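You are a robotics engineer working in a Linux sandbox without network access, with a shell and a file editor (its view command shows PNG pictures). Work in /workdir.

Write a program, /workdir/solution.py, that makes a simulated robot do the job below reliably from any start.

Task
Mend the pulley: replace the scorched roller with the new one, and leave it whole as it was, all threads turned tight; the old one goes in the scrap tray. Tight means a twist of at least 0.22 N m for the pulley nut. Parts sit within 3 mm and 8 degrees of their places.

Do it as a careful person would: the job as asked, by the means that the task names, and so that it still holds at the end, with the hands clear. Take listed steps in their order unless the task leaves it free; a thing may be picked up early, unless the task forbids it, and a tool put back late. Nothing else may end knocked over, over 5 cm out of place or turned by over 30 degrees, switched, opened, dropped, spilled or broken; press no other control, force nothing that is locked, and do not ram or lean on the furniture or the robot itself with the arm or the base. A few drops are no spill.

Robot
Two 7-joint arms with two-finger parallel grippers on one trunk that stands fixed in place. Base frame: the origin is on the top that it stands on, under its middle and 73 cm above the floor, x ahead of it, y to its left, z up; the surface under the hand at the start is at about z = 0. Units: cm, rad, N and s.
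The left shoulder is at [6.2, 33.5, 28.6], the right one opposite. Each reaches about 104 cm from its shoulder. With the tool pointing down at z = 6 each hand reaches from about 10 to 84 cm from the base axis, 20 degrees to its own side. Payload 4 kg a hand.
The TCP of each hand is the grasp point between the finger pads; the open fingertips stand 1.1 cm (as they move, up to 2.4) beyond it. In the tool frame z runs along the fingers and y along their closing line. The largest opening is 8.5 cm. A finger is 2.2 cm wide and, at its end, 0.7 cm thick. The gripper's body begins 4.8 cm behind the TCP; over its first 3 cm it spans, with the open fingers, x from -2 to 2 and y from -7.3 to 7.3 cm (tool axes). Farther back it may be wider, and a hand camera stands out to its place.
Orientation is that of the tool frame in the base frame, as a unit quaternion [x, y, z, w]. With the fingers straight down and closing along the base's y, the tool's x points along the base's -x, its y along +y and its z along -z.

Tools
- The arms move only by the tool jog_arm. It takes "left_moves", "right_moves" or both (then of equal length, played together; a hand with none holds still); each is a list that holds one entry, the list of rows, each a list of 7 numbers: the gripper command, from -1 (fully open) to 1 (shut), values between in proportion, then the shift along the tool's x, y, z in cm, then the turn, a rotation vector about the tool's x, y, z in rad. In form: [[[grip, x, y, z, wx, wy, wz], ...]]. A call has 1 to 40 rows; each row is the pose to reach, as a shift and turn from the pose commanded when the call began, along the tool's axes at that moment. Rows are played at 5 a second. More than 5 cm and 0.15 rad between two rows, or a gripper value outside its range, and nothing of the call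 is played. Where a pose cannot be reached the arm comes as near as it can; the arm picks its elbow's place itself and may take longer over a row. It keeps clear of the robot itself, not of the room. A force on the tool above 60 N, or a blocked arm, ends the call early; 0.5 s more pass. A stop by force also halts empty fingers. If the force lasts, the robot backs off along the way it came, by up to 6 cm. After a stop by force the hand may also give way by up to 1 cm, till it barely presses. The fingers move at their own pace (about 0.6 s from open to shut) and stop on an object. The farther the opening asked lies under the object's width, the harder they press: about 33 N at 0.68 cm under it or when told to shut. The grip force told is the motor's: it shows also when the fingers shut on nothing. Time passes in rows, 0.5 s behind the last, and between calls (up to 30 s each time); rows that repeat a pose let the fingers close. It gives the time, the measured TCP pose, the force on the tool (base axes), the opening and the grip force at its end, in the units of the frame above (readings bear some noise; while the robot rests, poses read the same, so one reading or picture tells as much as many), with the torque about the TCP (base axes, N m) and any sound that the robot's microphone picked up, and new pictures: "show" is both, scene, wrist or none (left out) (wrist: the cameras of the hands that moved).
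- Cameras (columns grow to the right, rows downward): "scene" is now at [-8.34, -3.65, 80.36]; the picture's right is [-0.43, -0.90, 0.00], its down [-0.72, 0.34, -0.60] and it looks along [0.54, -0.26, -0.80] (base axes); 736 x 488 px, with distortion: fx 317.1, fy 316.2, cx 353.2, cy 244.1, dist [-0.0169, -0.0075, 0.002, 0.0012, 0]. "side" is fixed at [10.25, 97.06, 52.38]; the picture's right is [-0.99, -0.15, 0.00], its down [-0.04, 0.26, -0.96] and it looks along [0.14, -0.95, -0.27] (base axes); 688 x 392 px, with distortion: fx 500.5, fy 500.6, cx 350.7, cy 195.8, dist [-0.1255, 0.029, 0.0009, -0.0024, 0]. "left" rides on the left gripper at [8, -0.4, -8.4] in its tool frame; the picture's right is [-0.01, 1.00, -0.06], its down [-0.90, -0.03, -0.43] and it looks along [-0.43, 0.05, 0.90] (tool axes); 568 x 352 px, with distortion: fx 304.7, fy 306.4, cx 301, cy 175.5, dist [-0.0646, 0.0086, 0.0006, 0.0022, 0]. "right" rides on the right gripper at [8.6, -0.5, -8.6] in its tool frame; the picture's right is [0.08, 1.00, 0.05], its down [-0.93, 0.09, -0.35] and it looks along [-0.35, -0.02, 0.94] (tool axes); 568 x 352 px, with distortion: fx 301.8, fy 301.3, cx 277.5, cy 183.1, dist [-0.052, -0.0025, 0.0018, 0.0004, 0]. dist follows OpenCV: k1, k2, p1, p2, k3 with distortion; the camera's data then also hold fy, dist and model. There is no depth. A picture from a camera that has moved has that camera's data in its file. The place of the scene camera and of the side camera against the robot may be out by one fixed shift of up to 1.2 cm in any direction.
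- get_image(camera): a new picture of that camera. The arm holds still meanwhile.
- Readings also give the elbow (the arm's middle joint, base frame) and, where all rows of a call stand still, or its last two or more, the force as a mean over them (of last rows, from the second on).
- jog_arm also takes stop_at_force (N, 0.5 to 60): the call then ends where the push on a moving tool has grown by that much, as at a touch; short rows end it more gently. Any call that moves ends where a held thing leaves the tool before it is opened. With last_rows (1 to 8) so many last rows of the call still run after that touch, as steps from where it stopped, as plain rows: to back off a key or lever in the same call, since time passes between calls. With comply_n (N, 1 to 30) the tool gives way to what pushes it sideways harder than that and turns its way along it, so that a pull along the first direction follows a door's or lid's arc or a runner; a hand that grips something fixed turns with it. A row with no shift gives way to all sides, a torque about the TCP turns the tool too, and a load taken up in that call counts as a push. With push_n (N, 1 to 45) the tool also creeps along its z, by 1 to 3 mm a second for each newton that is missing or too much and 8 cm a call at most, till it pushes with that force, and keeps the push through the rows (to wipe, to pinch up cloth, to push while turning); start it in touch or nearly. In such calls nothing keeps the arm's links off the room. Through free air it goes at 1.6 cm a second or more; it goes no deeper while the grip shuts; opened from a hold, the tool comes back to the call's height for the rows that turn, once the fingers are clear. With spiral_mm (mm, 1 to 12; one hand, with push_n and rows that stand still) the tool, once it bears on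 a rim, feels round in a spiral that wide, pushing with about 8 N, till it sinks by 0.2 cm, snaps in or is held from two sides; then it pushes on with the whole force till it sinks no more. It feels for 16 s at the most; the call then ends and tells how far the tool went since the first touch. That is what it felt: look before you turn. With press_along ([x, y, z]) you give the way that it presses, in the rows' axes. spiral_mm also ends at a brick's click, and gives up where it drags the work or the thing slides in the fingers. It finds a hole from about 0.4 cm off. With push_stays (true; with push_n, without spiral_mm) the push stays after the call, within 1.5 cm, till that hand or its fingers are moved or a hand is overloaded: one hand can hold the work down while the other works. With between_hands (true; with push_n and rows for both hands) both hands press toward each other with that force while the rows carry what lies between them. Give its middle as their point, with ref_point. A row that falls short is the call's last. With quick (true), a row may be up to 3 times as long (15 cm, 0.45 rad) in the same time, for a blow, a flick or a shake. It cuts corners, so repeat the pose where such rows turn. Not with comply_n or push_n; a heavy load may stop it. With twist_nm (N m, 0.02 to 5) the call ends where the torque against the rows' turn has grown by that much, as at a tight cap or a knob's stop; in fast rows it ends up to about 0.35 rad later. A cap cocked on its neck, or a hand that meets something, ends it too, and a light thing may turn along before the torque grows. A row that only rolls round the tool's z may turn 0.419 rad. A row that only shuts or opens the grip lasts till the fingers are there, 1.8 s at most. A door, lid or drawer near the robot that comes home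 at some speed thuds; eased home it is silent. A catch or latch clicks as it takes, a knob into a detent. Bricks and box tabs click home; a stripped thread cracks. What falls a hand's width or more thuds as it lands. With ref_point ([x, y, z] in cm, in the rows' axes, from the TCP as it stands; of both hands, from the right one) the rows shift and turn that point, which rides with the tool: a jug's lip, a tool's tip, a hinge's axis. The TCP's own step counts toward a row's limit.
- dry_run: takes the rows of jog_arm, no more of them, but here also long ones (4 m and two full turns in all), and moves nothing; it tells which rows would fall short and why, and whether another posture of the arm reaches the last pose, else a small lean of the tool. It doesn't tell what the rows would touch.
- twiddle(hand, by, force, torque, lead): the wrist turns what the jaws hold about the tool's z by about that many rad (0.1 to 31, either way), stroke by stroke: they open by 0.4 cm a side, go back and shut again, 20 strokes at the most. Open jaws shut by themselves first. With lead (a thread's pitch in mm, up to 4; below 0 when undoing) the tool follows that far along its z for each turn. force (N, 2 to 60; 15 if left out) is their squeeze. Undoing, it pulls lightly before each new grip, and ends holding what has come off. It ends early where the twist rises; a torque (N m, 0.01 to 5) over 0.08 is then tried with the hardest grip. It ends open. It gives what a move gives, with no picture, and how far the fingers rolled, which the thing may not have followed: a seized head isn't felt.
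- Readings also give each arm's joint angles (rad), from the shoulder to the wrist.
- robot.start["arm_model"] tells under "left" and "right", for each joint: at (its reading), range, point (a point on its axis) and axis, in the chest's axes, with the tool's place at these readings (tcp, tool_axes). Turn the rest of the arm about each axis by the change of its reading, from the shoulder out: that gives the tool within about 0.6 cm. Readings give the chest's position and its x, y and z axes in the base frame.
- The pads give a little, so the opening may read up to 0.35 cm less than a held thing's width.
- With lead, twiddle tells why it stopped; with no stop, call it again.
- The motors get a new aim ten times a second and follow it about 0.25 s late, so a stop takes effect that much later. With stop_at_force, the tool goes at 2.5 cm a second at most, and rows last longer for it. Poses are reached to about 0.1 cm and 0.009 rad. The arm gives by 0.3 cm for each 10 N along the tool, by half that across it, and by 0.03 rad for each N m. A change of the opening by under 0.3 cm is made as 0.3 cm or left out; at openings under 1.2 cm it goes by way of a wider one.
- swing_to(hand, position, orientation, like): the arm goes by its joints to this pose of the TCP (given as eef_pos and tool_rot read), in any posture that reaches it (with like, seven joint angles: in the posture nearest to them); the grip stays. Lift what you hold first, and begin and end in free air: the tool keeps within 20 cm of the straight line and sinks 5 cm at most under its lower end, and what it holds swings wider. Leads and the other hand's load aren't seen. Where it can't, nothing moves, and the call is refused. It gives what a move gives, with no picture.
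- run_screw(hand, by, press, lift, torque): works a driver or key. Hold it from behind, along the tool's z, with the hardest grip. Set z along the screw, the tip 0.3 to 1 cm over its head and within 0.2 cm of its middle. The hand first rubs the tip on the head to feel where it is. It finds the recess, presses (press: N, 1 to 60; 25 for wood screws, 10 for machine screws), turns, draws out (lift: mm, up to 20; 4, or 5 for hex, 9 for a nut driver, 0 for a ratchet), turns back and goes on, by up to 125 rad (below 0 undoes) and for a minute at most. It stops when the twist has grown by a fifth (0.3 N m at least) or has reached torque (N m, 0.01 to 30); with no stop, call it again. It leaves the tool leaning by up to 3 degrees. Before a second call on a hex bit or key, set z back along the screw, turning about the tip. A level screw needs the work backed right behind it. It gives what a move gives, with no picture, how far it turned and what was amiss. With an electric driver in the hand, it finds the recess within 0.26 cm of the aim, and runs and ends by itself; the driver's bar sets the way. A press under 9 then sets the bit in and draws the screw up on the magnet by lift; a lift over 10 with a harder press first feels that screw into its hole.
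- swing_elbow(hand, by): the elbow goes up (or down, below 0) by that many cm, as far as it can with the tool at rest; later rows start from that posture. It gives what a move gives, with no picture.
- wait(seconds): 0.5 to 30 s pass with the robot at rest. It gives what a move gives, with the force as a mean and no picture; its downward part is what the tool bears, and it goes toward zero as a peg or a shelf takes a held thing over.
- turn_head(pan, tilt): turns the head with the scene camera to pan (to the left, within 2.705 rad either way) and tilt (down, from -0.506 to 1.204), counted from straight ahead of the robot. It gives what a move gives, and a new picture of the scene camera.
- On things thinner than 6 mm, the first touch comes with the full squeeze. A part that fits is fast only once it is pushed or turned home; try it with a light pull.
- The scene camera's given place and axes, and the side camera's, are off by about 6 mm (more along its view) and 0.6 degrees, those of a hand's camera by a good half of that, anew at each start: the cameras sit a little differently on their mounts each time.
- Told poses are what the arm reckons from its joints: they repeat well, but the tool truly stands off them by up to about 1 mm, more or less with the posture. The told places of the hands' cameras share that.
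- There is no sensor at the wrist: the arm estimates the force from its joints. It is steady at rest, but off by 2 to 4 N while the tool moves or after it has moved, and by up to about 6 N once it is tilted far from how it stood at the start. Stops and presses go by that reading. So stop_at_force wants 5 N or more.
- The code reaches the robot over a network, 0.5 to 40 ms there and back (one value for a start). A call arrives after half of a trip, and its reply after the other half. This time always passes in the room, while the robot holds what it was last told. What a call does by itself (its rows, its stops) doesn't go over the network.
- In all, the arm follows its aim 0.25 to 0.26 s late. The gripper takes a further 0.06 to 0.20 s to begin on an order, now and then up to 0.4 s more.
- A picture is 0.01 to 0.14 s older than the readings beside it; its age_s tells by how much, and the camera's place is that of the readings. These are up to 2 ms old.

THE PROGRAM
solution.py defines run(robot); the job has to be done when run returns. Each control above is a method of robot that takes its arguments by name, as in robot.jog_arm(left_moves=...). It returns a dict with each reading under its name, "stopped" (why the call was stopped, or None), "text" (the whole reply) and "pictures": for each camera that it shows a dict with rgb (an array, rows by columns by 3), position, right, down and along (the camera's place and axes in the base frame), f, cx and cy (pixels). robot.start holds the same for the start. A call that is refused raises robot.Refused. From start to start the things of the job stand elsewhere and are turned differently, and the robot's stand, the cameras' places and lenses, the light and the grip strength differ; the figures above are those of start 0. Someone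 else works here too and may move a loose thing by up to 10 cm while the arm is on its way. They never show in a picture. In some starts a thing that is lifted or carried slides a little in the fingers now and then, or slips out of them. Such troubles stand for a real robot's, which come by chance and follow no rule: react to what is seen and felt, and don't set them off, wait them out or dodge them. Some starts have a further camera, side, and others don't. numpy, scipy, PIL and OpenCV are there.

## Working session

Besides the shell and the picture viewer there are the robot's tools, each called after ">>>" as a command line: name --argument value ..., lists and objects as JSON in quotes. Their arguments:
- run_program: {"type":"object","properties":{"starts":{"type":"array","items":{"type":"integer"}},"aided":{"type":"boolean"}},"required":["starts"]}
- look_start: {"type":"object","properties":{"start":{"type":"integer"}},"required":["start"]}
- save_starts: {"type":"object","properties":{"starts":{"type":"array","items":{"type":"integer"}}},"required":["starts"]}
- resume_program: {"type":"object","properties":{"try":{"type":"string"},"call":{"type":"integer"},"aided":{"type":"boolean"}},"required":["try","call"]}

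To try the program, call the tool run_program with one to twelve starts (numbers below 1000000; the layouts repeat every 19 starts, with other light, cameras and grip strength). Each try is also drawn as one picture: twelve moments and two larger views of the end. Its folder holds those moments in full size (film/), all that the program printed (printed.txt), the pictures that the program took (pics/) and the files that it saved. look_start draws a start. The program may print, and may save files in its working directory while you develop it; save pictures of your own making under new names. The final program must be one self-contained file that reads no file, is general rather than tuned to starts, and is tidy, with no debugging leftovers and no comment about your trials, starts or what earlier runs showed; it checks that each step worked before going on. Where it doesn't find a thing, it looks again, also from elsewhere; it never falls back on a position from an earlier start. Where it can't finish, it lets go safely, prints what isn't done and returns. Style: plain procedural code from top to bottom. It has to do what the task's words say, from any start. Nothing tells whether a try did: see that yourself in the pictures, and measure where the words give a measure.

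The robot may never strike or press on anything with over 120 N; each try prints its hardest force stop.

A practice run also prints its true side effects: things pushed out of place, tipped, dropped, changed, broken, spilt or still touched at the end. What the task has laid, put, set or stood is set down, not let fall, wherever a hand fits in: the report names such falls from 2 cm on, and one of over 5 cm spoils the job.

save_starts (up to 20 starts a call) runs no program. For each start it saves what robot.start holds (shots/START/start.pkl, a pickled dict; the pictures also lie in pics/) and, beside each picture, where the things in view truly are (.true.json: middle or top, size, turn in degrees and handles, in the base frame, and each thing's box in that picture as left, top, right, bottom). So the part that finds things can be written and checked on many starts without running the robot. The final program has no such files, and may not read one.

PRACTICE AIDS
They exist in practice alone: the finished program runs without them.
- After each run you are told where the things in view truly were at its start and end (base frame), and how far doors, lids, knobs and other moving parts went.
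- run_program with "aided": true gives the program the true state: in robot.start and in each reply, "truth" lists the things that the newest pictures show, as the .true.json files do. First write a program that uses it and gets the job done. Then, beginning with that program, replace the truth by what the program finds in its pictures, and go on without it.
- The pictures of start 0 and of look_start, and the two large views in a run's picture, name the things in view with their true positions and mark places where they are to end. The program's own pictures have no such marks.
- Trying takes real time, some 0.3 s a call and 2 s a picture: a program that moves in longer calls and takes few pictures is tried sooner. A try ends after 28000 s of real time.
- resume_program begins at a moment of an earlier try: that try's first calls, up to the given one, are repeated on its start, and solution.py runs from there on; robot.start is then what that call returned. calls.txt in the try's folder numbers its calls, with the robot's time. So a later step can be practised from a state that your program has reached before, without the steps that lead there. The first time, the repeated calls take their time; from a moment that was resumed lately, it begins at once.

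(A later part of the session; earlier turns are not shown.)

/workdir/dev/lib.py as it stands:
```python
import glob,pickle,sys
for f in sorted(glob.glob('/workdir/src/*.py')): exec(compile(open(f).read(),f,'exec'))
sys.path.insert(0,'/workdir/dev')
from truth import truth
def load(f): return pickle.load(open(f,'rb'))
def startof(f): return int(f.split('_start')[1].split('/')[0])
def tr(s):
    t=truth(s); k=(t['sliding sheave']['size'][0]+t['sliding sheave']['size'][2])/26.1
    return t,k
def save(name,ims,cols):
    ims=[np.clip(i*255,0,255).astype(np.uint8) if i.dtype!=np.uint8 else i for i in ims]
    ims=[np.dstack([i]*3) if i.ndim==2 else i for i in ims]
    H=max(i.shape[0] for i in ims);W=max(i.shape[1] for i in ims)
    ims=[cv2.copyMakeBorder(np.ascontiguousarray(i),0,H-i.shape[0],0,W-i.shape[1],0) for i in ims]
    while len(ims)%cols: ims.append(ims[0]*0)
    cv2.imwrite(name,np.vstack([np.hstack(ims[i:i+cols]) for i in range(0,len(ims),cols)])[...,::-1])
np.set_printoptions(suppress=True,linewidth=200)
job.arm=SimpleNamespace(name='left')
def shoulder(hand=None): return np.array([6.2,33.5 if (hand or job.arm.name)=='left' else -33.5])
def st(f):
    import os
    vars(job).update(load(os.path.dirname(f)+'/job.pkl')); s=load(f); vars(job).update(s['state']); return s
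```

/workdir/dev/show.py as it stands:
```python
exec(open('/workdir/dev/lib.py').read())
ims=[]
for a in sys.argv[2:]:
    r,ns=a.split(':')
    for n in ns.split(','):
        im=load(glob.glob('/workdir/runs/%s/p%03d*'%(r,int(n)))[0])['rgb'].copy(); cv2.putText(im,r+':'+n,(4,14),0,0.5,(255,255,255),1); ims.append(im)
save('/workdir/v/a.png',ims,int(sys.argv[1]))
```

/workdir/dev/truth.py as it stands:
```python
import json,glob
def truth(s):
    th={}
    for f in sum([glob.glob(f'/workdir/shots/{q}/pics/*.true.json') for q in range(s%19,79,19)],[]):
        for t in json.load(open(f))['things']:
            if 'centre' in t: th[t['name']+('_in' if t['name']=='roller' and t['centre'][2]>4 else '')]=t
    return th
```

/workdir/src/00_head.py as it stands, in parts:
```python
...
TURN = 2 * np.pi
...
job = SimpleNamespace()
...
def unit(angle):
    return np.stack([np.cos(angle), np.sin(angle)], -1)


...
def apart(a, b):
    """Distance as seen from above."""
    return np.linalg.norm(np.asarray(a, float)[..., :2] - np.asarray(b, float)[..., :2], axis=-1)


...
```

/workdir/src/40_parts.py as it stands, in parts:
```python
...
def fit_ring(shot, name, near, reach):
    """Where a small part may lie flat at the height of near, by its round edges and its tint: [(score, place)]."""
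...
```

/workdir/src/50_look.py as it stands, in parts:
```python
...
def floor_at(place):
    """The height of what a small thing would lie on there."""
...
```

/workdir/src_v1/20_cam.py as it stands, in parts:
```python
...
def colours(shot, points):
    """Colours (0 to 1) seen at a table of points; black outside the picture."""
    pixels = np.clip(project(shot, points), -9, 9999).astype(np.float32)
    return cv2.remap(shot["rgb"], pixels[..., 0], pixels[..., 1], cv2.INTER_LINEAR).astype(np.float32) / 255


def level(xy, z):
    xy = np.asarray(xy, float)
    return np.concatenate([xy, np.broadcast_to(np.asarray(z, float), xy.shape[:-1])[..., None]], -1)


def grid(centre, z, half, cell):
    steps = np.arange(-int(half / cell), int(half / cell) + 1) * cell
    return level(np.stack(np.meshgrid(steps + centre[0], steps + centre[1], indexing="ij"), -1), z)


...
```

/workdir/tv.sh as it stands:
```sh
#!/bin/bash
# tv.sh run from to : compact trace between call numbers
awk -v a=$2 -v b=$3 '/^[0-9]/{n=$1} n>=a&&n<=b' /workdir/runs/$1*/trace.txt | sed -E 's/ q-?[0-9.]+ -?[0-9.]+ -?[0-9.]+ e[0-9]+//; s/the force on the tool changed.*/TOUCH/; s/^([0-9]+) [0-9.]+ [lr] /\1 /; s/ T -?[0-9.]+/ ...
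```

>>> run_program --starts '[59,61,64,80,99,84,81,82,85,86,88,93]' --aided true

```text
start 59: the program ran to its end; ended at 654 s after 541 calls; force stops 0; side effects: none; picture: runs/033_start59/film.png
truly, at the start (base frame, cm): roller middle [36.5, 7.9, 1.7], turned 28.0 degrees; roller middle [28.0, 5.5, 5.8], turned 45.0 degrees; roller middle [24.7, 6.3, 5.8], turned 105.0 degrees; ramp plate middle [25.6, 3.1, 7.7], turned -75.0 degrees; starter dog middle [25.6, 3.1, 9.8], turned -75.0 degrees; bronze spacer middle [25.6, 3.1, 8.9], turned -75.0 degrees; thrust washer middle [25.6, 3.1, 10.5], turned -75.0 degrees; pulley nut middle [25.6, 3.1, 11.3], turned -75.0 degrees; scrap tray top [34.3, -9.7, 1.1], turned 102.0 degrees; scrap tray middle [34.3, -9.7, 1.9], turned 102.0 degrees; pulley leaflet middle [50.6, 3.5, 12.2], turned -79.0 degrees; sliding sheave middle [25.6, 3.1, 6.4], turned -75.0 degrees; pulley board middle [24.5, 4.0, 0.3], turned -81.0 degrees
truly, at the end (base frame, cm): roller middle [29.1, 2.5, 5.8], turned -14.0 degrees; roller middle [28.1, 5.7, 5.8], turned 46.0 degrees; roller middle [24.9, 6.5, 5.8], turned 106.0 degrees; ramp plate middle [25.8, 3.4, 7.7], turned 166.0 degrees; starter dog middle [25.8, 3.2, 9.8], turned -75.0 degrees; bronze spacer middle [25.8, 3.3, 8.9], turned 136.0 degrees; thrust washer middle [25.8, 3.2, 10.5], turned -75.0 degrees; pulley nut middle [25.8, 3.3, 11.3], turned 106.0 degrees; scorched roller middle [34.3, -9.8, 2.1], turned -60.0 degrees; scrap tray top [34.3, -9.7, 1.1], turned 102.0 degrees; yellow t-shirt middle [18.5, 52.2, 3.0], its own corners (two of the hem, then the upper outer ends) [[10.5, 51.4, -0.4], [17.7, 54.4, -0.4], [21.6, 42.7, -0.4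], [11.4, 58.5, -0.2]], the middle of its top edge [28.4, 48.4, -0.4], 17% lying open
Trouble while trying to put the plate on: the fingers did not close on the plate.
Trouble while trying to put the spacer on: the fingers did not close on the spacer.
The nut is tightened with about 0.86 N m.
The pulley is mended.
real 1003 s, cpu 9

start 61: the program ran to its end; ended at 559 s after 459 calls; force stops 0; side effects: none; picture: runs/033_start61/film.png
truly, at the start (base frame, cm): roller middle [22.4, -13.1, 1.5], turned -94.0 degrees; roller middle [31.5, 4.2, 5.8], turned 84.0 degrees; roller middle [28.5, 2.8, 5.8], turned 144.0 degrees; ramp plate middle [31.1, 0.9, 7.7], turned -96.0 degrees; starter dog middle [31.2, 0.9, 9.8], turned -96.0 degrees; bronze spacer middle [31.2, 0.9, 8.9], turned -96.0 degrees; thrust washer middle [31.2, 0.9, 10.4], turned -96.0 degrees; pulley nut middle [31.2, 0.9, 11.2], turned -96.0 degrees; scrap tray top [35.1, -17.5, 1.2], turned 133.0 degrees; heat paint can middle [56.0, -39.6, 9.8], turned 105.0 degrees; welding rod box middle [41.2, -41.0, 8.3], turned 119.0 degrees; pulley leaflet middle [57.0, -1.8, 12.7], turned -96.0 degrees; scrap tray middle [35.1, -17.5, 2.0], turned 133.0 degrees; degreaser spray middle [59.6, 35.1, 13.1], turned -170.0 degrees; sliding sheave middle [31.2, 0.9, 6.4], turned -96.0 degrees; pulley board middle [31.2, 0.9, 0.4], turned -96.0 degrees
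truly, at the end (base frame, cm): roller middle [30.7, -2.6, 5.8], turned 84.0 degrees; roller middle [31.5, 4.0, 5.8], turned 84.0 degrees; roller middle [28.5, 2.7, 5.8], turned 144.0 degrees; ramp plate middle [31.1, 0.7, 7.7], turned -97.0 degrees; starter dog middle [31.2, 0.7, 9.8], turned -98.0 degrees; bronze spacer middle [31.2, 0.7, 8.9], turned -99.0 degrees; thrust washer middle [31.1, 0.7, 10.4], turned -99.0 degrees; pulley nut middle [31.2, 0.7, 11.2], turned 81.0 degrees; scorched roller middle [35.1, -17.6, 2.1], turned -105.0 degrees; scrap tray top [35.1, -17.6, 1.2], turned 133.0 degrees; welding rod box middle [41.2, -41.0, 8.3], turned 119.0 degrees; yellow t-shirt middle [37.5, 49.0, 3.1], its own corners (two of the hem, then the upper outer ends) [[29.6, 50.3, -0.3], [37.3, 51.3, -0.3], [38.1, 39.0, -0.3], [32.3, 56.9, -0.1]], the middle of its top edge [46.2, 42.8, -0.3], 17% lying open
The nut is tightened with about 0.67 N m.
The pulley is mended.
real 905 s, cpu 7

start 64: the program ran to its end; ended at 597 s after 460 calls; force stops 0; side effects: none; picture: runs/033_start64/film.png
truly, at the start (base frame, cm): roller middle [33.6, -4.0, 5.6], turned -96.0 degrees; roller middle [30.6, -16.4, 1.4], turned -25.0 degrees; roller middle [30.9, -1.9, 5.6], turned -156.0 degrees; ramp plate middle [34.0, -0.6, 7.5], turned -96.0 degrees; starter dog middle [34.0, -0.6, 9.7], turned -96.0 degrees; bronze spacer middle [34.0, -0.6, 8.8], turned -96.0 degrees; thrust washer middle [34.0, -0.6, 10.4], turned -96.0 degrees; pulley nut middle [34.0, -0.6, 11.2], turned 50.0 degrees; scrap tray top [38.9, -19.6, 0.8], turned -18.0 degrees; degreaser spray middle [32.1, -44.9, 12.8], turned -158.0 degrees; scrap tray middle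 [38.9, -19.6, 1.6], turned -18.0 degrees; sliding sheave middle [34.0, -0.6, 6.2], turned -96.0 degrees; pulley leaflet middle [59.3, -4.7, 11.6], turned -89.0 degrees; pulley board middle [33.4, -2.4, 0.0], turned -91.0 degrees
truly, at the end (base frame, cm): roller middle [33.8, -4.1, 5.6], turned -96.0 degrees; roller middle [37.0, -2.7, 5.6], turned -36.0 degrees; roller middle [31.0, -2.0, 5.6], turned -156.0 degrees; ramp plate middle [34.2, -0.7, 7.5], turned -97.0 degrees; starter dog middle [34.2, -0.6, 9.7], turned -97.0 degrees; bronze spacer middle [34.2, -0.7, 8.8], turned -97.0 degrees; thrust washer middle [34.2, -0.6, 10.4], turned -99.0 degrees; pulley nut middle [34.2, -0.7, 11.2], turned 133.0 degrees; scorched roller middle [38.8, -19.7, 1.8], turned -45.0 degrees; scrap tray top [38.9, -19.7, 0.8], turned -18.0 degrees; degreaser spray middle [32.1, -44.9, 12.8], turned -158.0 degrees; yellow t-shirt middle [35.6, 46.1, 2.8], its own corners (two of the hem, then the upper outer ends) [[27.6, 46.7, -0.6], [35.2, 48.3, -0.6], [37.1, 36.2, -0.6], [29.7, 53.5, -0.4]], the middle of its top edge [44.8, 40.6, -0.6], 17% lying open
The nut is tightened with about 0.53 N m.
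The pulley is mended.
real 968 s, cpu 6

start 80: the program ran to its end; ended at 588 s after 483 calls; force stops 0; side effects: none; picture: runs/033_start80/film.png
truly, at the start (base frame, cm): roller middle [22.4, -13.1, 1.5], turned -94.0 degrees; roller middle [31.5, 4.2, 5.8], turned 84.0 degrees; ramp plate middle [31.1, 0.9, 7.7], turned -96.0 degrees; starter dog middle [31.2, 0.9, 9.8], turned -96.0 degrees; bronze spacer middle [31.2, 0.9, 8.9], turned -96.0 degrees; thrust washer middle [31.2, 0.9, 10.4], turned -96.0 degrees; pulley nut middle [31.2, 0.9, 11.2], turned -96.0 degrees; scrap tray top [35.1, -17.5, 1.2], turned 133.0 degrees; heat paint can middle [56.0, -39.6, 9.8], turned 105.0 degrees; welding rod box middle [41.2, -41.0, 8.3], turned 119.0 degrees; degreaser spray middle [59.6, 35.1, 13.1], turned -170.0 degrees; pulley leaflet middle [57.0, -1.8, 12.7], turned -96.0 degrees; sliding sheave middle [31.2, 0.9, 6.4], turned -96.0 degrees; pulley board middle [31.2, 0.9, 0.4], turned -96.0 degrees; scrap tray middle [35.1, -17.5, 2.0], turned 133.0 degrees; yellow t-shirt middle [37.5, 49.0, 3.1], its own corners (two of the hem, then the upper outer ends) [[29.6, 50.3, -0.3], [37.3, 51.3, -0.3], [38.1, 39.0, -0.3], [32.3, 56.9, -0.1]], the middle of its top edge [46.2, 42.8, -0.3], 17% lying open
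truly, at the end (base frame, cm): roller middle [30.8, -2.6, 5.8], turned -96.0 degrees; roller middle [31.5, 3.9, 5.8], turned 84.0 degrees; ramp plate middle [31.1, 0.7, 7.7], turned -96.0 degrees; starter dog middle [31.1, 0.6, 9.8], turned -98.0 degrees; bronze spacer middle [31.2, 0.7, 8.9], turned -98.0 degrees; thrust washer middle [31.0, 0.6, 10.4], turned -98.0 degrees; pulley nut middle [31.1, 0.7, 11.2], turned 72.0 degrees; scorched roller middle [35.1, -17.8, 2.1], turned -105.0 degrees; scrap tray top [35.2, -17.6, 1.2], turned 133.0 degrees; welding rod box middle [41.2, -41.0, 8.3], turned 119.0 degrees; yellow t-shirt middle [37.5, 49.0, 3.1], its own corners (two of the hem, then the upper outer ends) [[29.6, 50.3, -0.3], [37.3, 51.3, -0.3], [38.1, 39.0, -0.3], [32.3, 56.9, -0.1]], the middle of its top edge [46.2, 42.8, -0.3], 17% lying open
The nut is tightened with about 0.64 N m.
The pulley is mended.
real 961 s, cpu 7

start 99: the program ran to its end; ended at 573 s after 483 calls; force stops 0; side effects: none; picture: runs/033_start99/film.png
truly, at the start (base frame, cm): roller middle [22.4, -13.1, 1.5], turned -94.0 degrees; roller middle [31.5, 4.2, 5.8], turned 84.0 degrees; roller middle [28.5, 2.8, 5.8], turned 144.0 degrees; ramp plate middle [31.1, 0.9, 7.7], turned -96.0 degrees; starter dog middle [31.2, 0.9, 9.8], turned -96.0 degrees; bronze spacer middle [31.2, 0.9, 8.9], turned -96.0 degrees; thrust washer middle [31.2, 0.9, 10.4], turned -96.0 degrees; pulley nut middle [31.2, 0.9, 11.2], turned -96.0 degrees; scrap tray top [35.1, -17.5, 1.2], turned 133.0 degrees; heat paint can middle [56.0, -39.6, 9.8], turned 105.0 degrees; welding rod box middle [41.2, -41.0, 8.3], turned 119.0 degrees; scrap tray middle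 [35.1, -17.5, 2.0], turned 133.0 degrees; pulley leaflet middle [57.0, -1.8, 12.7], turned -96.0 degrees; degreaser spray middle [59.6, 35.1, 13.1], turned -170.0 degrees; sliding sheave middle [31.2, 0.9, 6.4], turned -96.0 degrees; pulley board middle [31.2, 0.9, 0.4], turned -96.0 degrees
truly, at the end (base frame, cm): roller middle [30.8, -2.9, 5.8], turned 84.0 degrees; roller middle [31.4, 3.8, 5.8], turned 84.0 degrees; roller middle [28.4, 2.4, 5.8], turned 144.0 degrees; ramp plate middle [31.0, 0.4, 7.7], turned -96.0 degrees; starter dog middle [31.1, 0.4, 9.8], turned -98.0 degrees; bronze spacer middle [31.1, 0.4, 8.9], turned -97.0 degrees; thrust washer middle [31.1, 0.5, 10.4], turned -98.0 degrees; pulley nut middle [31.1, 0.5, 11.2], turned 90.0 degrees; scorched roller middle [35.2, -17.7, 2.1], turned -105.0 degrees; scrap tray top [35.2, -17.6, 1.2], turned 133.0 degrees; welding rod box middle [41.2, -41.0, 8.3], turned 119.0 degrees; yellow t-shirt middle [37.5, 49.0, 3.1], its own corners (two of the hem, then the upper outer ends) [[29.6, 50.3, -0.3], [37.3, 51.3, -0.3], [38.1, 39.0, -0.3], [32.3, 56.9, -0.1]], the middle of its top edge [46.2, 42.8, -0.3], 17% lying open
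The nut is tightened with about 0.61 N m.
The pulley is mended.
real 973 s, cpu 7

start 84: the program ran to its end; ended at 265 s after 201 calls; force stops 0; side effects: none; picture: runs/033_start84/film.png
truly, at the start (base frame, cm): roller middle [21.3, -4.9, 6.2], turned -107.0 degrees; roller middle [15.6, -12.7, 1.6], turned -86.0 degrees; ramp plate middle [22.3, -1.2, 8.3], turned -107.0 degrees; starter dog middle [22.4, -1.3, 10.6], turned -107.0 degrees; bronze spacer middle [22.4, -1.3, 9.6], turned -107.0 degrees; thrust washer middle [22.4, -1.2, 11.3], turned -106.0 degrees; pulley nut middle [22.4, -1.3, 12.4], turned -115.0 degrees; scrap tray top [25.2, -20.7, 0.9], turned 49.0 degrees; degreaser spray middle [36.6, -42.9, 12.8], turned 61.0 degrees; pulley leaflet middle [47.3, -1.8, 12.2], turned -95.0 degrees; sliding sheave middle [22.4, -1.3, 6.9], turned -107.0 degrees; fork oil bottle middle [46.5, 37.5, 10.2], turned 97.0 degrees; pulley board middle [21.5, 0.5, 0.1], turned -95.0 degrees
truly, at the end (base frame, cm): roller middle [21.2, -4.7, 6.2], turned -106.0 degrees; roller middle [15.5, -12.7, 1.6], turned -86.0 degrees; ramp plate middle [22.2, -1.1, 8.3], turned -106.0 degrees; starter dog middle [24.2, -11.1, 1.0], turned -76.0 degrees; bronze spacer middle [22.3, -1.1, 9.6], turned -106.0 degrees; thrust washer middle [32.5, 28.8, -0.4], turned -87.0 degrees; pulley nut middle [12.4, 8.2, 1.2], turned 165.0 degrees; scrap tray top [25.2, -20.7, 0.9], turned 49.0 degrees; degreaser spray middle [36.6, -42.9, 12.8], turned 61.0 degrees; yellow t-shirt middle [27.2, 48.7, 2.8], its own corners (two of the hem, then the upper outer ends) [[19.2, 49.9, -0.5], [27.0, 51.0, -0.6], [28.0, 38.7, -0.6], [21.9, 56.5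, -0.4]], the middle of its top edge [35.9, 42.6, -0.6], 17% lying open
Trouble while trying to take the nut off: the nut slipped out of the fingers.
Trouble while trying to take the dog off: the dog slipped out of the fingers.
Trouble while trying to take the dog off: the fingers did not close on the dog.
Trouble while trying to take the dog off: the fingers did not close on the dog.
Trouble while trying to take the dog off: the fingers did not close on the dog.
The pulley is not mended. Not done: take the dog off, and all that follows.
real 408 s, cpu 8

start 81: the program ran to its end; ended at 586 s after 479 calls; force stops 0; side effects: none; picture: runs/033_start81/film.png
truly, at the start (base frame, cm): roller middle [28.5, -24.2, 1.6], turned 101.0 degrees; roller middle [32.3, -9.6, 6.0], turned -138.0 degrees; ramp plate middle [34.9, -7.2, 8.0], turned -78.0 degrees; starter dog middle [35.0, -7.2, 10.3], turned -78.0 degrees; bronze spacer middle [35.0, -7.2, 9.3], turned -78.0 degrees; thrust washer middle [35.0, -7.2, 11.0], turned -78.0 degrees; pulley nut middle [35.0, -7.2, 11.8], turned -78.0 degrees; scrap tray top [38.9, -22.5, 1.0], turned 117.0 degrees; pulley leaflet middle [59.4, -8.5, 12.5], turned -95.0 degrees; welding rod box middle [35.4, -45.1, 8.1], turned 179.0 degrees; sliding sheave middle [35.0, -7.2, 6.7], turned -78.0 degrees; scrap tray middle [38.9, -22.5, 1.7], turned 117.0 degrees; heat paint can middle [62.2, 24.7, 9.6], turned 46.0 degrees; pulley board middle [33.5, -7.5, 0.1], turned -96.0 degrees
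truly, at the end (base frame, cm): roller middle [31.6, -6.2, 6.0], turned 162.0 degrees; roller middle [32.4, -9.7, 6.0], turned -138.0 degrees; ramp plate middle [34.9, -7.3, 8.0], turned -78.0 degrees; starter dog middle [35.1, -7.4, 10.2], turned 73.0 degrees; bronze spacer middle [35.1, -7.3, 9.3], turned -80.0 degrees; thrust washer middle [35.0, -7.3, 10.9], turned -80.0 degrees; pulley nut middle [35.0, -7.3, 11.8], turned 140.0 degrees; scorched roller middle [38.7, -22.6, 2.0], turned 120.0 degrees; scrap tray top [38.9, -22.6, 1.0], turned 117.0 degrees; welding rod box middle [35.4, -45.1, 8.1], turned 179.0 degrees
Trouble while trying to put the dog on: the fingers did not close on the dog.
The nut is tightened with about 0.85 N m.
The pulley is mended.
real 888 s, cpu 8

start 82: the program ran to its end; ended at 559 s after 455 calls; force stops 0; side effects: none; picture: runs/033_start82/film.png
truly, at the start (base frame, cm): roller middle [32.7, -14.2, 2.0], turned 5.0 degrees; roller middle [25.6, -1.6, 6.3], turned 66.0 degrees; roller middle [22.0, -2.0, 6.3], turned 126.0 degrees; ramp plate middle [24.0, -4.9, 8.3], turned -114.0 degrees; starter dog middle [24.1, -4.9, 10.5], turned -114.0 degrees; bronze spacer middle [24.1, -4.9, 9.6], turned -114.0 degrees; thrust washer middle [24.1, -4.9, 11.2], turned -114.0 degrees; pulley nut middle [24.1, -4.9, 12.0], turned -114.0 degrees; scrap tray top [23.1, -26.1, 1.4], turned 140.0 degrees; pulley leaflet middle [47.9, -10.2, 12.2], turned -101.0 degrees; degreaser spray middle [36.0, -52.7, 13.2], turned -45.0 degrees; sliding sheave middle [24.1, -4.9, 7.0], turned -114.0 degrees; pulley board middle [23.3, -4.1, 0.5], turned -102.0 degrees
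truly, at the end (base frame, cm): roller middle [27.6, -4.7, 6.3], turned 6.0 degrees; roller middle [25.6, -1.7, 6.3], turned 66.0 degrees; roller middle [22.1, -2.2, 6.3], turned 126.0 degrees; ramp plate middle [24.1, -5.0, 8.3], turned -114.0 degrees; starter dog middle [24.1, -5.0, 10.5], turned -111.0 degrees; bronze spacer middle [24.1, -5.0, 9.6], turned -115.0 degrees; thrust washer middle [24.1, -5.0, 11.2], turned -116.0 degrees; pulley nut middle [24.1, -5.0, 12.0], turned 109.0 degrees; scorched roller middle [23.1, -26.2, 2.4], turned 120.0 degrees; scrap tray top [23.1, -26.1, 1.4], turned 140.0 degrees; degreaser spray middle [36.0, -52.7, 13.2], turned -45.0 degrees
The nut is tightened with about 0.82 N m.
The pulley is mended.
real 923 s, cpu 7

start 85: the program ran to its end; ended at 568 s after 458 calls; force stops 0; side effects: none; picture: runs/033_start85/film.png
truly, at the start (base frame, cm): roller middle [30.8, -9.0, 2.1], turned -32.0 degrees; roller middle [36.2, 7.4, 6.3], turned 76.0 degrees; roller middle [32.8, 6.5, 6.3], turned 136.0 degrees; ramp plate middle [35.3, 4.1, 8.3], turned -104.0 degrees; starter dog middle [35.3, 4.1, 10.5], turned -104.0 degrees; bronze spacer middle [35.3, 4.1, 9.5], turned -104.0 degrees; thrust washer middle [35.3, 4.1, 11.2], turned -104.0 degrees; pulley nut middle [35.3, 4.1, 12.1], turned -136.0 degrees; scrap tray top [38.9, -15.0, 1.5], turned 67.0 degrees; scrap tray middle [38.9, -15.0, 2.2], turned 67.0 degrees; sliding sheave middle [35.3, 4.1, 7.0], turned -104.0 degrees; pulley leaflet middle [60.0, -3.5, 12.3], turned -98.0 degrees; pulley board middle [34.7, 2.5, 0.6], turned -100.0 degrees; degreaser spray middle [30.5, -40.0, 13.4], turned 13.0 degrees
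truly, at the end (base frame, cm): roller middle [37.9, 1.6, 6.3], turned -44.0 degrees; roller middle [36.3, 7.3, 6.3], turned 76.0 degrees; roller middle [33.0, 6.4, 6.3], turned 136.0 degrees; ramp plate middle [35.3, 4.0, 8.3], turned -104.0 degrees; starter dog middle [35.4, 3.9, 10.5], turned -106.0 degrees; bronze spacer middle [35.4, 4.0, 9.5], turned -105.0 degrees; thrust washer middle [35.4, 4.0, 11.1], turned -106.0 degrees; pulley nut middle [35.4, 4.0, 12.0], turned 130.0 degrees; scorched roller middle [38.9, -15.1, 2.4], turned -75.0 degrees; scrap tray top [38.9, -15.1, 1.5], turned 67.0 degrees; degreaser spray middle [30.5, -40.0, 13.4], turned 13.0 degrees
The nut is tightened with about 0.66 N m.
The pulley is mended.
real 908 s, cpu 6

start 86: the program ran to its end; ended at 577 s after 424 calls; force stops 0; side effects: none; picture: runs/033_start86/film.png
truly, at the start (base frame, cm): roller middle [29.1, -3.5, 6.7], turned -86.0 degrees; roller middle [27.1, -14.4, 1.9], turned 21.0 degrees; roller middle [25.6, -1.8, 6.7], turned -146.0 degrees; ramp plate middle [28.8, 0.4, 8.8], turned -86.0 degrees; starter dog middle [28.8, 0.4, 11.3], turned -86.0 degrees; bronze spacer middle [28.8, 0.4, 10.2], turned -86.0 degrees; thrust washer middle [28.8, 0.4, 12.0], turned -86.0 degrees; pulley nut middle [28.8, 0.4, 13.1], turned 104.0 degrees; scrap tray top [36.7, -18.6, 1.2], turned -88.0 degrees; pulley leaflet middle [52.9, 5.3, 12.4], turned -81.0 degrees; sliding sheave middle [28.8, 0.4, 7.4], turned -86.0 degrees; scrap tray middle [36.7, -18.6, 2.0], turned -88.0 degrees; pulley board middle [27.4, 1.3, 0.4], turned -81.0 degrees; workshop manual middle [45.8, 41.4, 12.2], turned -155.0 degrees
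truly, at the end (base frame, cm): roller middle [29.3, -3.6, 6.7], turned -86.0 degrees; roller middle [25.4, 2.0, 6.7], turned -26.0 degrees; roller middle [25.7, -1.9, 6.7], turned -146.0 degrees; ramp plate middle [28.9, 0.3, 8.8], turned -86.0 degrees; starter dog middle [29.0, 0.3, 11.3], turned -86.0 degrees; bronze spacer middle [29.0, 0.3, 10.2], turned -86.0 degrees; thrust washer middle [29.0, 0.3, 12.0], turned -85.0 degrees; pulley nut middle [29.0, 0.3, 12.9], turned 152.0 degrees; scorched roller middle [36.6, -18.6, 2.3], turned 150.0 degrees; scrap tray top [36.8, -18.6, 1.2], turned -88.0 degrees; workshop manual middle [45.8, 41.4, 12.2], turned -155.0 degrees; yellow t-shirt middle [21.2, 49.5, 3.2], its own corners (two of the hem, then the upper outer ends) [[13.2, 48.7, -0.2], [20.4, 51.7, -0.2], [24.4, 40.0, -0.2], [14.1, 55.8, 0.0]], the middle of its top edge [31.2, 45.7, -0.2], 17% lying open
Trouble while trying to take the plate off: the plate slipped out of the fingers.
The nut is tightened with about 0.48 N m.
The pulley is mended.
real 915 s, cpu 6

start 88: the program ran to its end; ended at 604 s after 466 calls; force stops 0; side effects: none; picture: runs/033_start88/film.png
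truly, at the start (base frame, cm): roller middle [27.2, -2.3, 6.4], turned -80.0 degrees; roller middle [36.1, -6.8, 2.0], turned -170.0 degrees; roller middle [23.8, -1.1, 6.4], turned -140.0 degrees; ramp plate middle [26.6, 1.3, 8.5], turned -80.0 degrees; starter dog middle [26.6, 1.3, 10.8], turned -80.0 degrees; bronze spacer middle [26.6, 1.3, 9.8], turned -80.0 degrees; thrust washer middle [26.6, 1.3, 11.5], turned -80.0 degrees; pulley nut middle [26.6, 1.3, 12.5], turned 112.0 degrees; scrap tray top [36.8, -19.0, 1.3], turned -129.0 degrees; pulley leaflet middle [53.0, 4.6, 12.2], turned -81.0 degrees; workshop manual middle [34.4, -46.7, 12.3], turned 109.0 degrees; scrap tray middle [36.8, -19.0, 2.1], turned -129.0 degrees; sliding sheave middle [26.6, 1.3, 7.1], turned -80.0 degrees; pulley board middle [26.6, 1.3, 0.5], turned -80.0 degrees
truly, at the end (base frame, cm): roller middle [27.5, -2.2, 6.5], turned -80.0 degrees; roller middle [23.4, 2.6, 6.5], turned -20.0 degrees; roller middle [24.0, -1.0, 6.5], turned -140.0 degrees; ramp plate middle [26.8, 1.4, 8.5], turned -81.0 degrees; starter dog middle [26.9, 1.4, 10.8], turned -80.0 degrees; bronze spacer middle [26.9, 1.4, 9.8], turned -82.0 degrees; thrust washer middle [26.9, 1.4, 11.5], turned -82.0 degrees; pulley nut middle [26.8, 1.4, 12.3], turned -176.0 degrees; scorched roller middle [36.9, -19.1, 2.4], turned 165.0 degrees; scrap tray top [36.9, -19.0, 1.3], turned -129.0 degrees; workshop manual middle [34.4, -46.7, 12.3], turned 109.0 degrees; yellow t-shirt middle [19.6, 49.3, 3.4], its own corners (two of the hem, then the upper outer ends) [[11.6, 48.4, 0.0], [18.8, 51.5, 0.0], [22.9, 39.9, -0.1], [12.4, 55.5, 0.1]], the middle of its top edge [29.6, 45.7, 0.0], 17% lying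 open
The nut is tightened with about 0.85 N m.
The pulley is mended.
real 962 s, cpu 6

start 93: the program ran to its end; ended at 660 s after 486 calls; force stops 0; side effects: none; picture: runs/033_start93/film.png
truly, at the start (base frame, cm): roller middle [22.1, 2.3, 5.8], turned -73.0 degrees; roller middle [21.9, -7.3, 1.3], turned 1.0 degrees; ramp plate middle [21.0, 5.9, 7.9], turned -73.0 degrees; starter dog middle [21.1, 5.9, 10.3], turned -73.0 degrees; bronze spacer middle [21.1, 5.9, 9.3], turned -73.0 degrees; thrust washer middle [21.1, 5.9, 11.0], turned -73.0 degrees; pulley nut middle [21.1, 5.9, 12.0], turned -87.0 degrees; scorched roller middle [24.7, 5.1, 5.8], turned -13.0 degrees; scrap tray top [32.2, -14.7, 0.6], turned -20.0 degrees; scrap tray middle [32.2, -14.7, 1.4], turned -20.0 degrees; pulley leaflet middle [46.9, 8.8, 12.0], turned -77.0 degrees; brake cleaner can middle [42.0, 41.8, 9.4], turned 55.0 degrees; sliding sheave middle [21.1, 5.9, 6.5], turned -73.0 degrees; pulley board middle [21.6, 3.2, -0.2], turned -77.0 degrees
truly, at the end (base frame, cm): roller middle [22.3, 2.2, 5.9], turned -73.0 degrees; roller middle [24.7, 5.0, 5.8], turned -13.0 degrees; ramp plate middle [21.2, 5.8, 7.9], turned -74.0 degrees; starter dog middle [21.3, 5.8, 10.3], turned -76.0 degrees; bronze spacer middle [21.2, 5.8, 9.3], turned -167.0 degrees; thrust washer middle [21.2, 5.8, 11.0], turned -74.0 degrees; pulley nut middle [21.2, 5.8, 11.9], turned -63.0 degrees; scorched roller middle [32.1, -14.6, 1.7], turned -30.0 degrees; scrap tray top [32.2, -14.7, 0.6], turned -20.0 degrees; brake cleaner can middle [42.0, 41.8, 9.4], turned 55.0 degrees
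Trouble while trying to take the spacer off: the spacer slipped out of the fingers.
The nut is tightened with about 0.62 N m.
The pulley is mended.
real 973 s, cpu 8
```

```bash
cd /workdir; for r in 024_start10 031_start51 032_start74 032_start67 033_start84 033_start86 033_start93; do for n in $(grep "TROUBLE.*slipped" runs/$r/trace.txt | awk '{print $2}'); do echo "== $r"; awk -v a=$((n-6)) -v b=$((n+14)) -v n=$n '/^[0-9]/{k=$1} k>=a&&k<=b && ((k<=n && !/PIC|TROUBLE|#/) || /TRUE/)' runs/$r/trace.txt | sed -E 's/ q-?[0-9.]+ -?[0-9.]+ -?[0-9.]+ e[0-9]+//; s/the force on the tool changed.*/TOUCH/; s/ T -?[0-9.]+//' | cut -c1-150 | tail -7; done; done
```

```text
== 024_start10
171 273.4 l straddle<take_centred [32.68 29.60 -0.26] -164.9 F 0.5 0.0 0.0 w 3.69 0  
172 274.4 l jaws<grip [32.69 29.61 -0.25] -164.9 F 0.5 0.0 0.0 w 2.55 25  
173 275.3 l jaws<let_go [32.69 29.61 -0.25] -164.9 F 0.5 0.0 -0.1 w 3.69 0  
174 278.6 l take_centred<put_on [32.69 29.64 -0.21] 104.9 F 0.6 0.9 1.0 w 3.69 0  
175 279.5 l jaws<grip [32.68 29.64 -0.21] 104.9 F 0.6 0.9 1.2 w 2.55 25  
177 280.8 l travel<put_on [32.68 29.53 16.86] 105.1 F 0.0 1.7 -0.2 w 2.09 0 the held thing left the tool; the commanded pose i 
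      TRUE bronze spacer [38.4, 34.7, 0.2] -25.0 179
== 031_start51
95 149.8 l jaws<grip [34.23 13.23 11.16] 84.7 F -0.8 1.5 0.6 w 2.77 22  
96 151.3 l take_off<attempt [34.15 13.23 15.69] 84.7 F -0.3 0.7 -1.3 w 2.77 21  
      TRUE thrust washer [34.2, 13.1, 15.9] -79.0 0
      TRUE pulley nut [34.3, 32.3, 1.4] 120.0 0
100 154.2 l travel<set_down [38.38 27.41 2.33] 45.0 F -1.2 1.1 1.2 w 2.77 21  
101 156.1 l feel_down<lower_held [38.47 27.35 1.27] 44.9 F -0.6 0.1 1.6 w 2.36 0 the held thing left the tool; the commanded pose i 
      TRUE thrust washer [38.6, 27.3, 1.0] -120.0 0
== 032_start74
125 181.6 l travel<grip_on_shaft [21.02 5.85 13.55] 58.8 F 0.4 0.0 0.8 w 3.68 0  
126 184.1 l reach_down<grip_on_shaft [21.01 5.82 8.80] 58.8 F 0.8 -0.5 0.7 w 3.68 0  
127 185.2 l jaws<grip [21.02 5.81 8.82] 58.8 F 0.9 -0.6 1.1 w 2.48 20  
128 187.3 l take_off<attempt [21.02 5.85 15.30] 58.8 F 0.6 -0.2 -0.9 w 2.16 0 the held thing left the tool; the commanded pose i 
      TRUE starter dog [40.1, -26.2, -0.4] -73.0 0
      TRUE bronze spacer [21.1, 5.9, 9.3] -61.0 0
      TRUE bronze spacer [21.1, 5.9, 15.8] -61.0 0
== 032_start67
73 122.8 l nut_lifts<unscrew [28.78 0.35 14.06] -114.5 F 2.1 5.6 -2.4 w 2.04 40  
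74 123.7 l nut_lifts<unscrew [28.77 0.42 13.72] -114.9 F 0.8 1.1 -1.3 w 2.04 40  
75 124.9 l take_off<attempt [28.86 0.42 16.49] -114.9 F 1.2 0.1 0.0 w 2.04 40  
      TRUE pulley nut [28.9, 0.4, 16.8] 5.0 0
79 126.9 l travel<set_down [26.90 14.96 8.04] -105.2 F 0.7 0.0 -1.0 w 1.56 0 the held thing left the tool; the commanded pose i heard: thud
      TRUE pulley nut [26.8, 14.8, 1.5] 15.0 0
== 033_start84
96 152.8 l take_off<attempt [22.37 -1.26 15.74] -124.5 F 0.5 -0.8 -0.3 w 1.31 0 the held thing left the tool; the commanded pose i 
      TRUE pulley nut [22.4, -1.3, 13.2] 116.0 0
      TRUE starter dog [22.2, -1.1, 10.6] -106.0 0
      TRUE bronze spacer [22.3, -1.1, 9.6] -106.0 0
      TRUE thrust washer [22.2, -1.0, 11.3] -106.0 0
      TRUE pulley nut [22.3, -1.3, 16.1] 116.0 0
      TRUE sliding sheave [22.3, -1.1, 6.9] -106.0 0
== 033_start84
127 192.6 l jaws<grip [22.28 -1.26 10.27] 55.5 F -1.3 1.7 0.9 w 3.17 28  
128 194.3 l take_off<attempt [22.38 -1.24 15.73] 55.7 F 0.6 -1.1 -0.9 w 3.17 28  
      TRUE starter dog [22.4, -1.2, 16.1] -108.0 0
      TRUE thrust washer [32.5, 28.8, -0.4] -87.0 0
132 195.9 l travel<set_down [25.83 -17.76 15.96] 65.1 F -0.6 0.2 0.5 w 2.65 0 the held thing left the tool; the commanded pose i heard: thud
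      TRUE starter dog [24.2, -11.1, 1.0] -76.0 180
      TRUE medal case [39.0, -42.2, -16.7] -98.0 0
== 033_start86
124 186.9 l travel<look_down [27.22 -2.04 16.53] -135.0 F 0.0 1.9 2.1 w 3.65 0  
      TRUE bronze spacer [32.8, 29.9, 0.2] 119.0 0
127 192.9 l travel<grip_on_shaft [28.79 0.33 14.76] 65.0 F -1.9 0.9 0.8 w 4.77 0  
128 196.1 l reach_down<grip_on_shaft [28.83 0.33 8.60] 65.0 F -0.9 2.3 2.2 w 4.77 0  
129 197.2 l jaws<grip [28.82 0.35 8.60] 65.0 F 0.2 2.6 2.3 w 3.65 28  
130 199.0 l take_off<attempt [28.85 0.30 15.50] 65.0 F -0.8 1.2 1.0 w 3.12 0 the held thing left the tool; the commanded pose i 
      TRUE ramp plate [28.8, 0.4, 16.6] -85.0 0
== 033_start93
133 206.0 l reach_down<grip_on_shaft [21.12 5.88 8.93] 58.8 F -0.6 0.2 0.7 w 3.57 0  
134 207.1 l jaws<grip [21.12 5.89 8.92] 58.9 F -0.6 0.3 1.0 w 2.48 51  
135 209.0 l take_off<attempt [21.08 5.85 15.38] 58.8 F 2.0 -1.6 -1.5 w 2.48 50  
      TRUE starter dog [27.6, 18.4, 0.7] -103.0 0
      TRUE bronze spacer [21.1, 5.8, 15.7] -73.0 0
139 217.3 l travel<set_down [30.06 44.93 15.85] -33.1 F 0.5 -0.7 -1.6 w 2.03 0 the held thing left the tool; the commanded pose i heard: thud
      TRUE bronze spacer [29.1, 44.2, 0.2] -123.0 156
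```

```bash
cd /workdir && ./tv.sh 033_start84 132 156; echo; ./tv.sh 033_start93 140 175 | grep -v "^1[0-9]* reach_down\|PIC"; ls runs/033_start84/p1[3-5]*; ls runs/033_start93/p1[4-6]*
```

```text
132 travel<set_down [25.83 -17.76 15.96] 65.1 F -0.6 0.2 0.5 w 2.65 0 the held thing left the tool; the commanded pose i heard: thud
   # 132 TROUBLE take the dog off the dog slipped out of the fingers
133 PIC p133_attempt.pkl
      TRUE starter dog [24.2, -11.1, 1.0] -76.0 180
      TRUE medal case [39.0, -42.2, -16.7] -98.0 0
135 travel<grip_on_shaft [22.37 -1.26 13.94] 55.5 F 0.8 -1.1 1.0 w 4.36 0  
136 reach_down<grip_on_shaft [22.35 -1.32 10.26] 55.5 F 0.5 0.0 2.1 w 4.36 0  
137 jaws<grip [22.35 -1.33 10.26] 55.5 F 0.5 0.0 2.1 w 2.65 0  
138 jaws<grip [22.35 -1.32 10.26] 55.5 F 0.5 0.0 2.0 w 3.64 0  
141 travel<look_down [27.12 -15.14 22.06] 60.1 F 0.8 -0.4 0.3 w 3.64 0  
142 PIC p142_look_down_search.pkl
145 travel<look_down [25.42 -8.50 16.16] 60.1 F -0.3 0.4 0.7 w 3.64 0  
146 PIC p146_look_down_locate_part.pkl
   # 146 dog 0.71 [24.23 -11.14 0.55]
149 travel<straddle [24.27 -11.26 1.93] 104.7 F 0.5 -0.2 2.1 w 4.36 0  
150 feel_down<straddle [24.25 -11.20 1.41] 105.2 F 0.0 0.2 2.8 w 4.36 0 TOUCH
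151 feel_down<straddle [24.26 -11.22 1.40] 105.2 F -0.6 1.0 6.2 w 4.36 0  
152 straddle<bring_back [24.25 -11.21 1.40] 105.2 F -0.3 0.5 4.9 w 4.36 0  
153 jaws<grip [24.58 -11.18 1.57] 105.3 F 3.1 1.6 5.5 w 2.68 2  
154 jaws<grip [24.56 -11.17 1.56] 105.2 F 1.2 0.1 -0.2 w 3.64 0  
   # 154 TROUBLE take the dog off the fingers did not close on the dog
155 PIC p155_attempt.pkl
      TRUE medal case board [33.4, -46.4, -17.5] -98.0 0

      TRUE bronze spacer [29.1, 44.2, 0.2] -123.0 156
142 travel<grip_on_shaft [21.11 5.89 13.65] 59.3 F -0.5 0.2 0.9 w 3.64 0  
144 jaws<grip [21.10 5.89 8.92] 58.8 F -0.3 -0.6 0.9 w 2.03 0  
145 jaws<grip [21.10 5.89 8.92] 58.8 F -0.4 -0.7 0.9 w 2.9 0  
148 travel<look_down [30.63 47.76 21.95] 149.7 F -1.9 -0.8 1.5 w 2.9 0  
152 travel<look_down [28.34 45.96 15.97] 119.9 F 0.2 0.9 -0.2 w 2.9 0  
   # 153 spacer 0.90 [29.60 43.66 -1.02]
156 travel<straddle [29.64 43.58 0.40] 105.1 F 1.4 -0.7 -1.5 w 3.64 0  
157 feel_down<straddle [29.64 43.67 -0.97] 105.1 F -0.5 -0.4 1.9 w 3.64 0 TOUCH
158 feel_down<straddle [29.63 43.66 -0.98] 105.1 F -0.4 0.2 12.8 w 3.64 2  
159 straddle<bring_back [29.63 43.65 -0.90] 105.1 F 0.0 0.2 0.2 w 3.64 0  
160 jaws<grip [29.64 43.66 -0.87] 105.1 F 0.7 0.1 0.2 w 2.48 45  
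163 travel<set_down [30.20 45.45 0.62] -150.1 F -0.8 -1.0 -1.6 w 2.48 45  
164 feel_down<lower_held [30.08 45.44 -0.87] -150.2 F 0.2 -1.1 1.3 w 2.48 44 TOUCH
165 feel_down<lower_held [30.09 45.44 -0.87] -150.2 F 0.1 -0.8 8.4 w 2.48 45  
166 lower_held<set_down [30.10 45.44 -0.87] -150.1 F -0.3 -1.3 1.1 w 2.48 45  
167 jaws<let_go [30.09 45.44 -0.88] -150.2 F -0.2 -1.2 0.6 w 3.57 0  
168 DRY falls_short<<genexpr><best_pose (row 20: joint 1 at its end (1 is at the shoulder); short by 0.5 cm and 0.052 rad; another posture o
169 DRY falls_short<<genexpr><best_pose (row 20: joint 1 at its end (1 is at the shoulder); short by 1.6 cm and 0.14 rad; another posture of
172 travel<look_down [21.76 3.36 16.09] -74.9 F -0.3 0.3 -1.4 w 3.57 0  
      TRUE bronze spacer [30.1, 45.4, -0.4] -16.0 180
   # 173 plate 0.55 [21.07 5.85 0.82 1.05] [21.10 5.87] 46.78 46.81
175 travel<grip_on_shaft [21.12 5.82 13.64] 59.1 F 0.0 0.4 -0.4 w 4.69 0  
runs/033_start84/p133_attempt.pkl
runs/033_start84/p142_look_down_search.pkl
runs/033_start84/p146_look_down_locate_part.pkl
runs/033_start84/p155_attempt.pkl
runs/033_start93/p140_attempt.pkl
runs/033_start93/p149_look_down_search.pkl
runs/033_start93/p153_look_down_locate_part.pkl
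```

```bash
cd /workdir && python dev/show.py 2 033_start84:146,155
```

```text
(no output)
```

View /workdir/v/a.png

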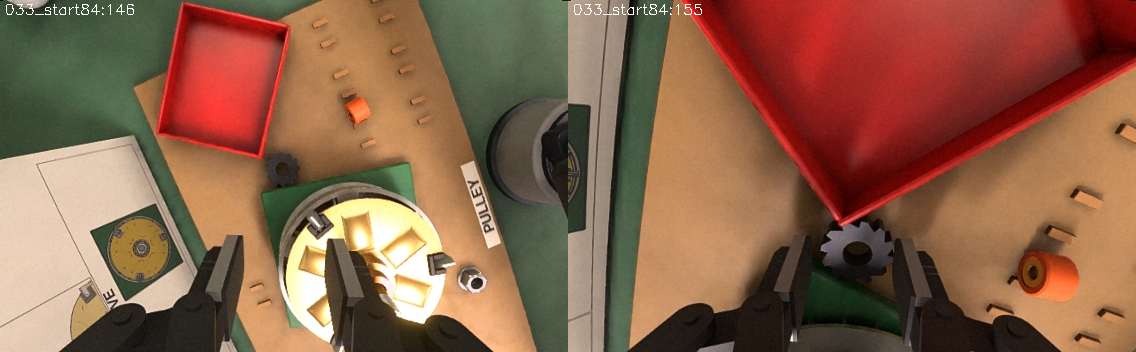

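```bash
cd /workdir && cat > dev/t8.py <<'EOF'
exec(open('dev/lib.py').read())
ims=[];out=[]
def slant(shot,place,n):
    angles=np.arange(0,TURN,TURN/144); radii=np.linspace(1.15,1.6,10)*job.scale
    im=np.log(colours(shot,level(place[:2]+radii[:,None,None]*unit(angles),place[2]+0.85*job.scale))+0.08)
    w=np.einsum('rac,a->rc',im,np.exp(-1j*n*angles))/144
    z=(w[3:]*w[:-3].conj()).sum()
    return np.abs(w).max(),np.angle(z)
for f in sorted(glob.glob('runs/03*/p*locate_part*')):
    s=st(f)
    t=next((x for x in s['truth'] or [] if x['name']=='starter dog'),None)
    if not t or 'dog' not in job.places or apart(t['centre'],s['position'])>4: continue
    sc,p=fit_ring(s,'dog',np.r_[t['centre'][:2],floor_at(t['centre'])],2)[0]
    n=max(range(6,20),key=lambda n:slant(s,p,n)[0])
    out.append('%d:%d n%d %.2f %.2f'%(startof(f),t['tilt'],n,*slant(s,p,12)))
    ims.append(colours(s,grid(p,p[2]+.9,2,0.05)))
print(' | '.join(out)); save('v/a.png',ims[:42],14)
EOF
python dev/t8.py
```

```text
51:0 n12 0.03 0.17 | 52:0 n11 0.02 0.31 | 54:0 n12 0.03 0.21 | 55:0 n12 0.04 0.22 | 58:0 n12 0.01 -0.51 | 60:0 n11 0.02 0.21 | 63:0 n12 0.05 0.41 | 65:0 n12 0.06 0.40 | 69:0 n11 0.03 0.62 | 57:0 n11 0.02 0.37 | 62:0 n12 0.02 0.08 | 64:0 n12 0.06 0.43 | 64:0 n12 0.07 0.31 | 64:0 n12 0.06 0.45 | 64:0 n12 0.07 0.66 | 66:0 n12 0.03 0.09 | 67:0 n12 0.07 0.25 | 68:0 n12 0.04 0.21 | 70:0 n11 0.02 0.02 | 72:0 n12 0.05 0.24 | 74:0 n12 0.02 0.06 | 75:0 n12 0.04 0.25 | 59:0 n10 0.01 0.03 | 61:0 n12 0.04 0.19 | 64:0 n12 0.06 0.39 | 80:0 n12 0.05 0.07 | 81:0 n12 0.03 -0.03 | 81:0 n12 0.04 0.25 | 81:0 n12 0.04 0.19 | 82:0 n12 0.02 -0.41 | 84:180 n12 0.05 -0.56 | 84:180 n12 0.05 -0.64 | 84:180 n12 0.04 -0.55 | 85:0 n12 0.05 0.40 | 86:0 n12 0.03 -0.10 | 88:0 n11 0.01 -0.38 | 93:0 n12 0.05 0.07 | 99:0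 n11 0.02 0.32
```

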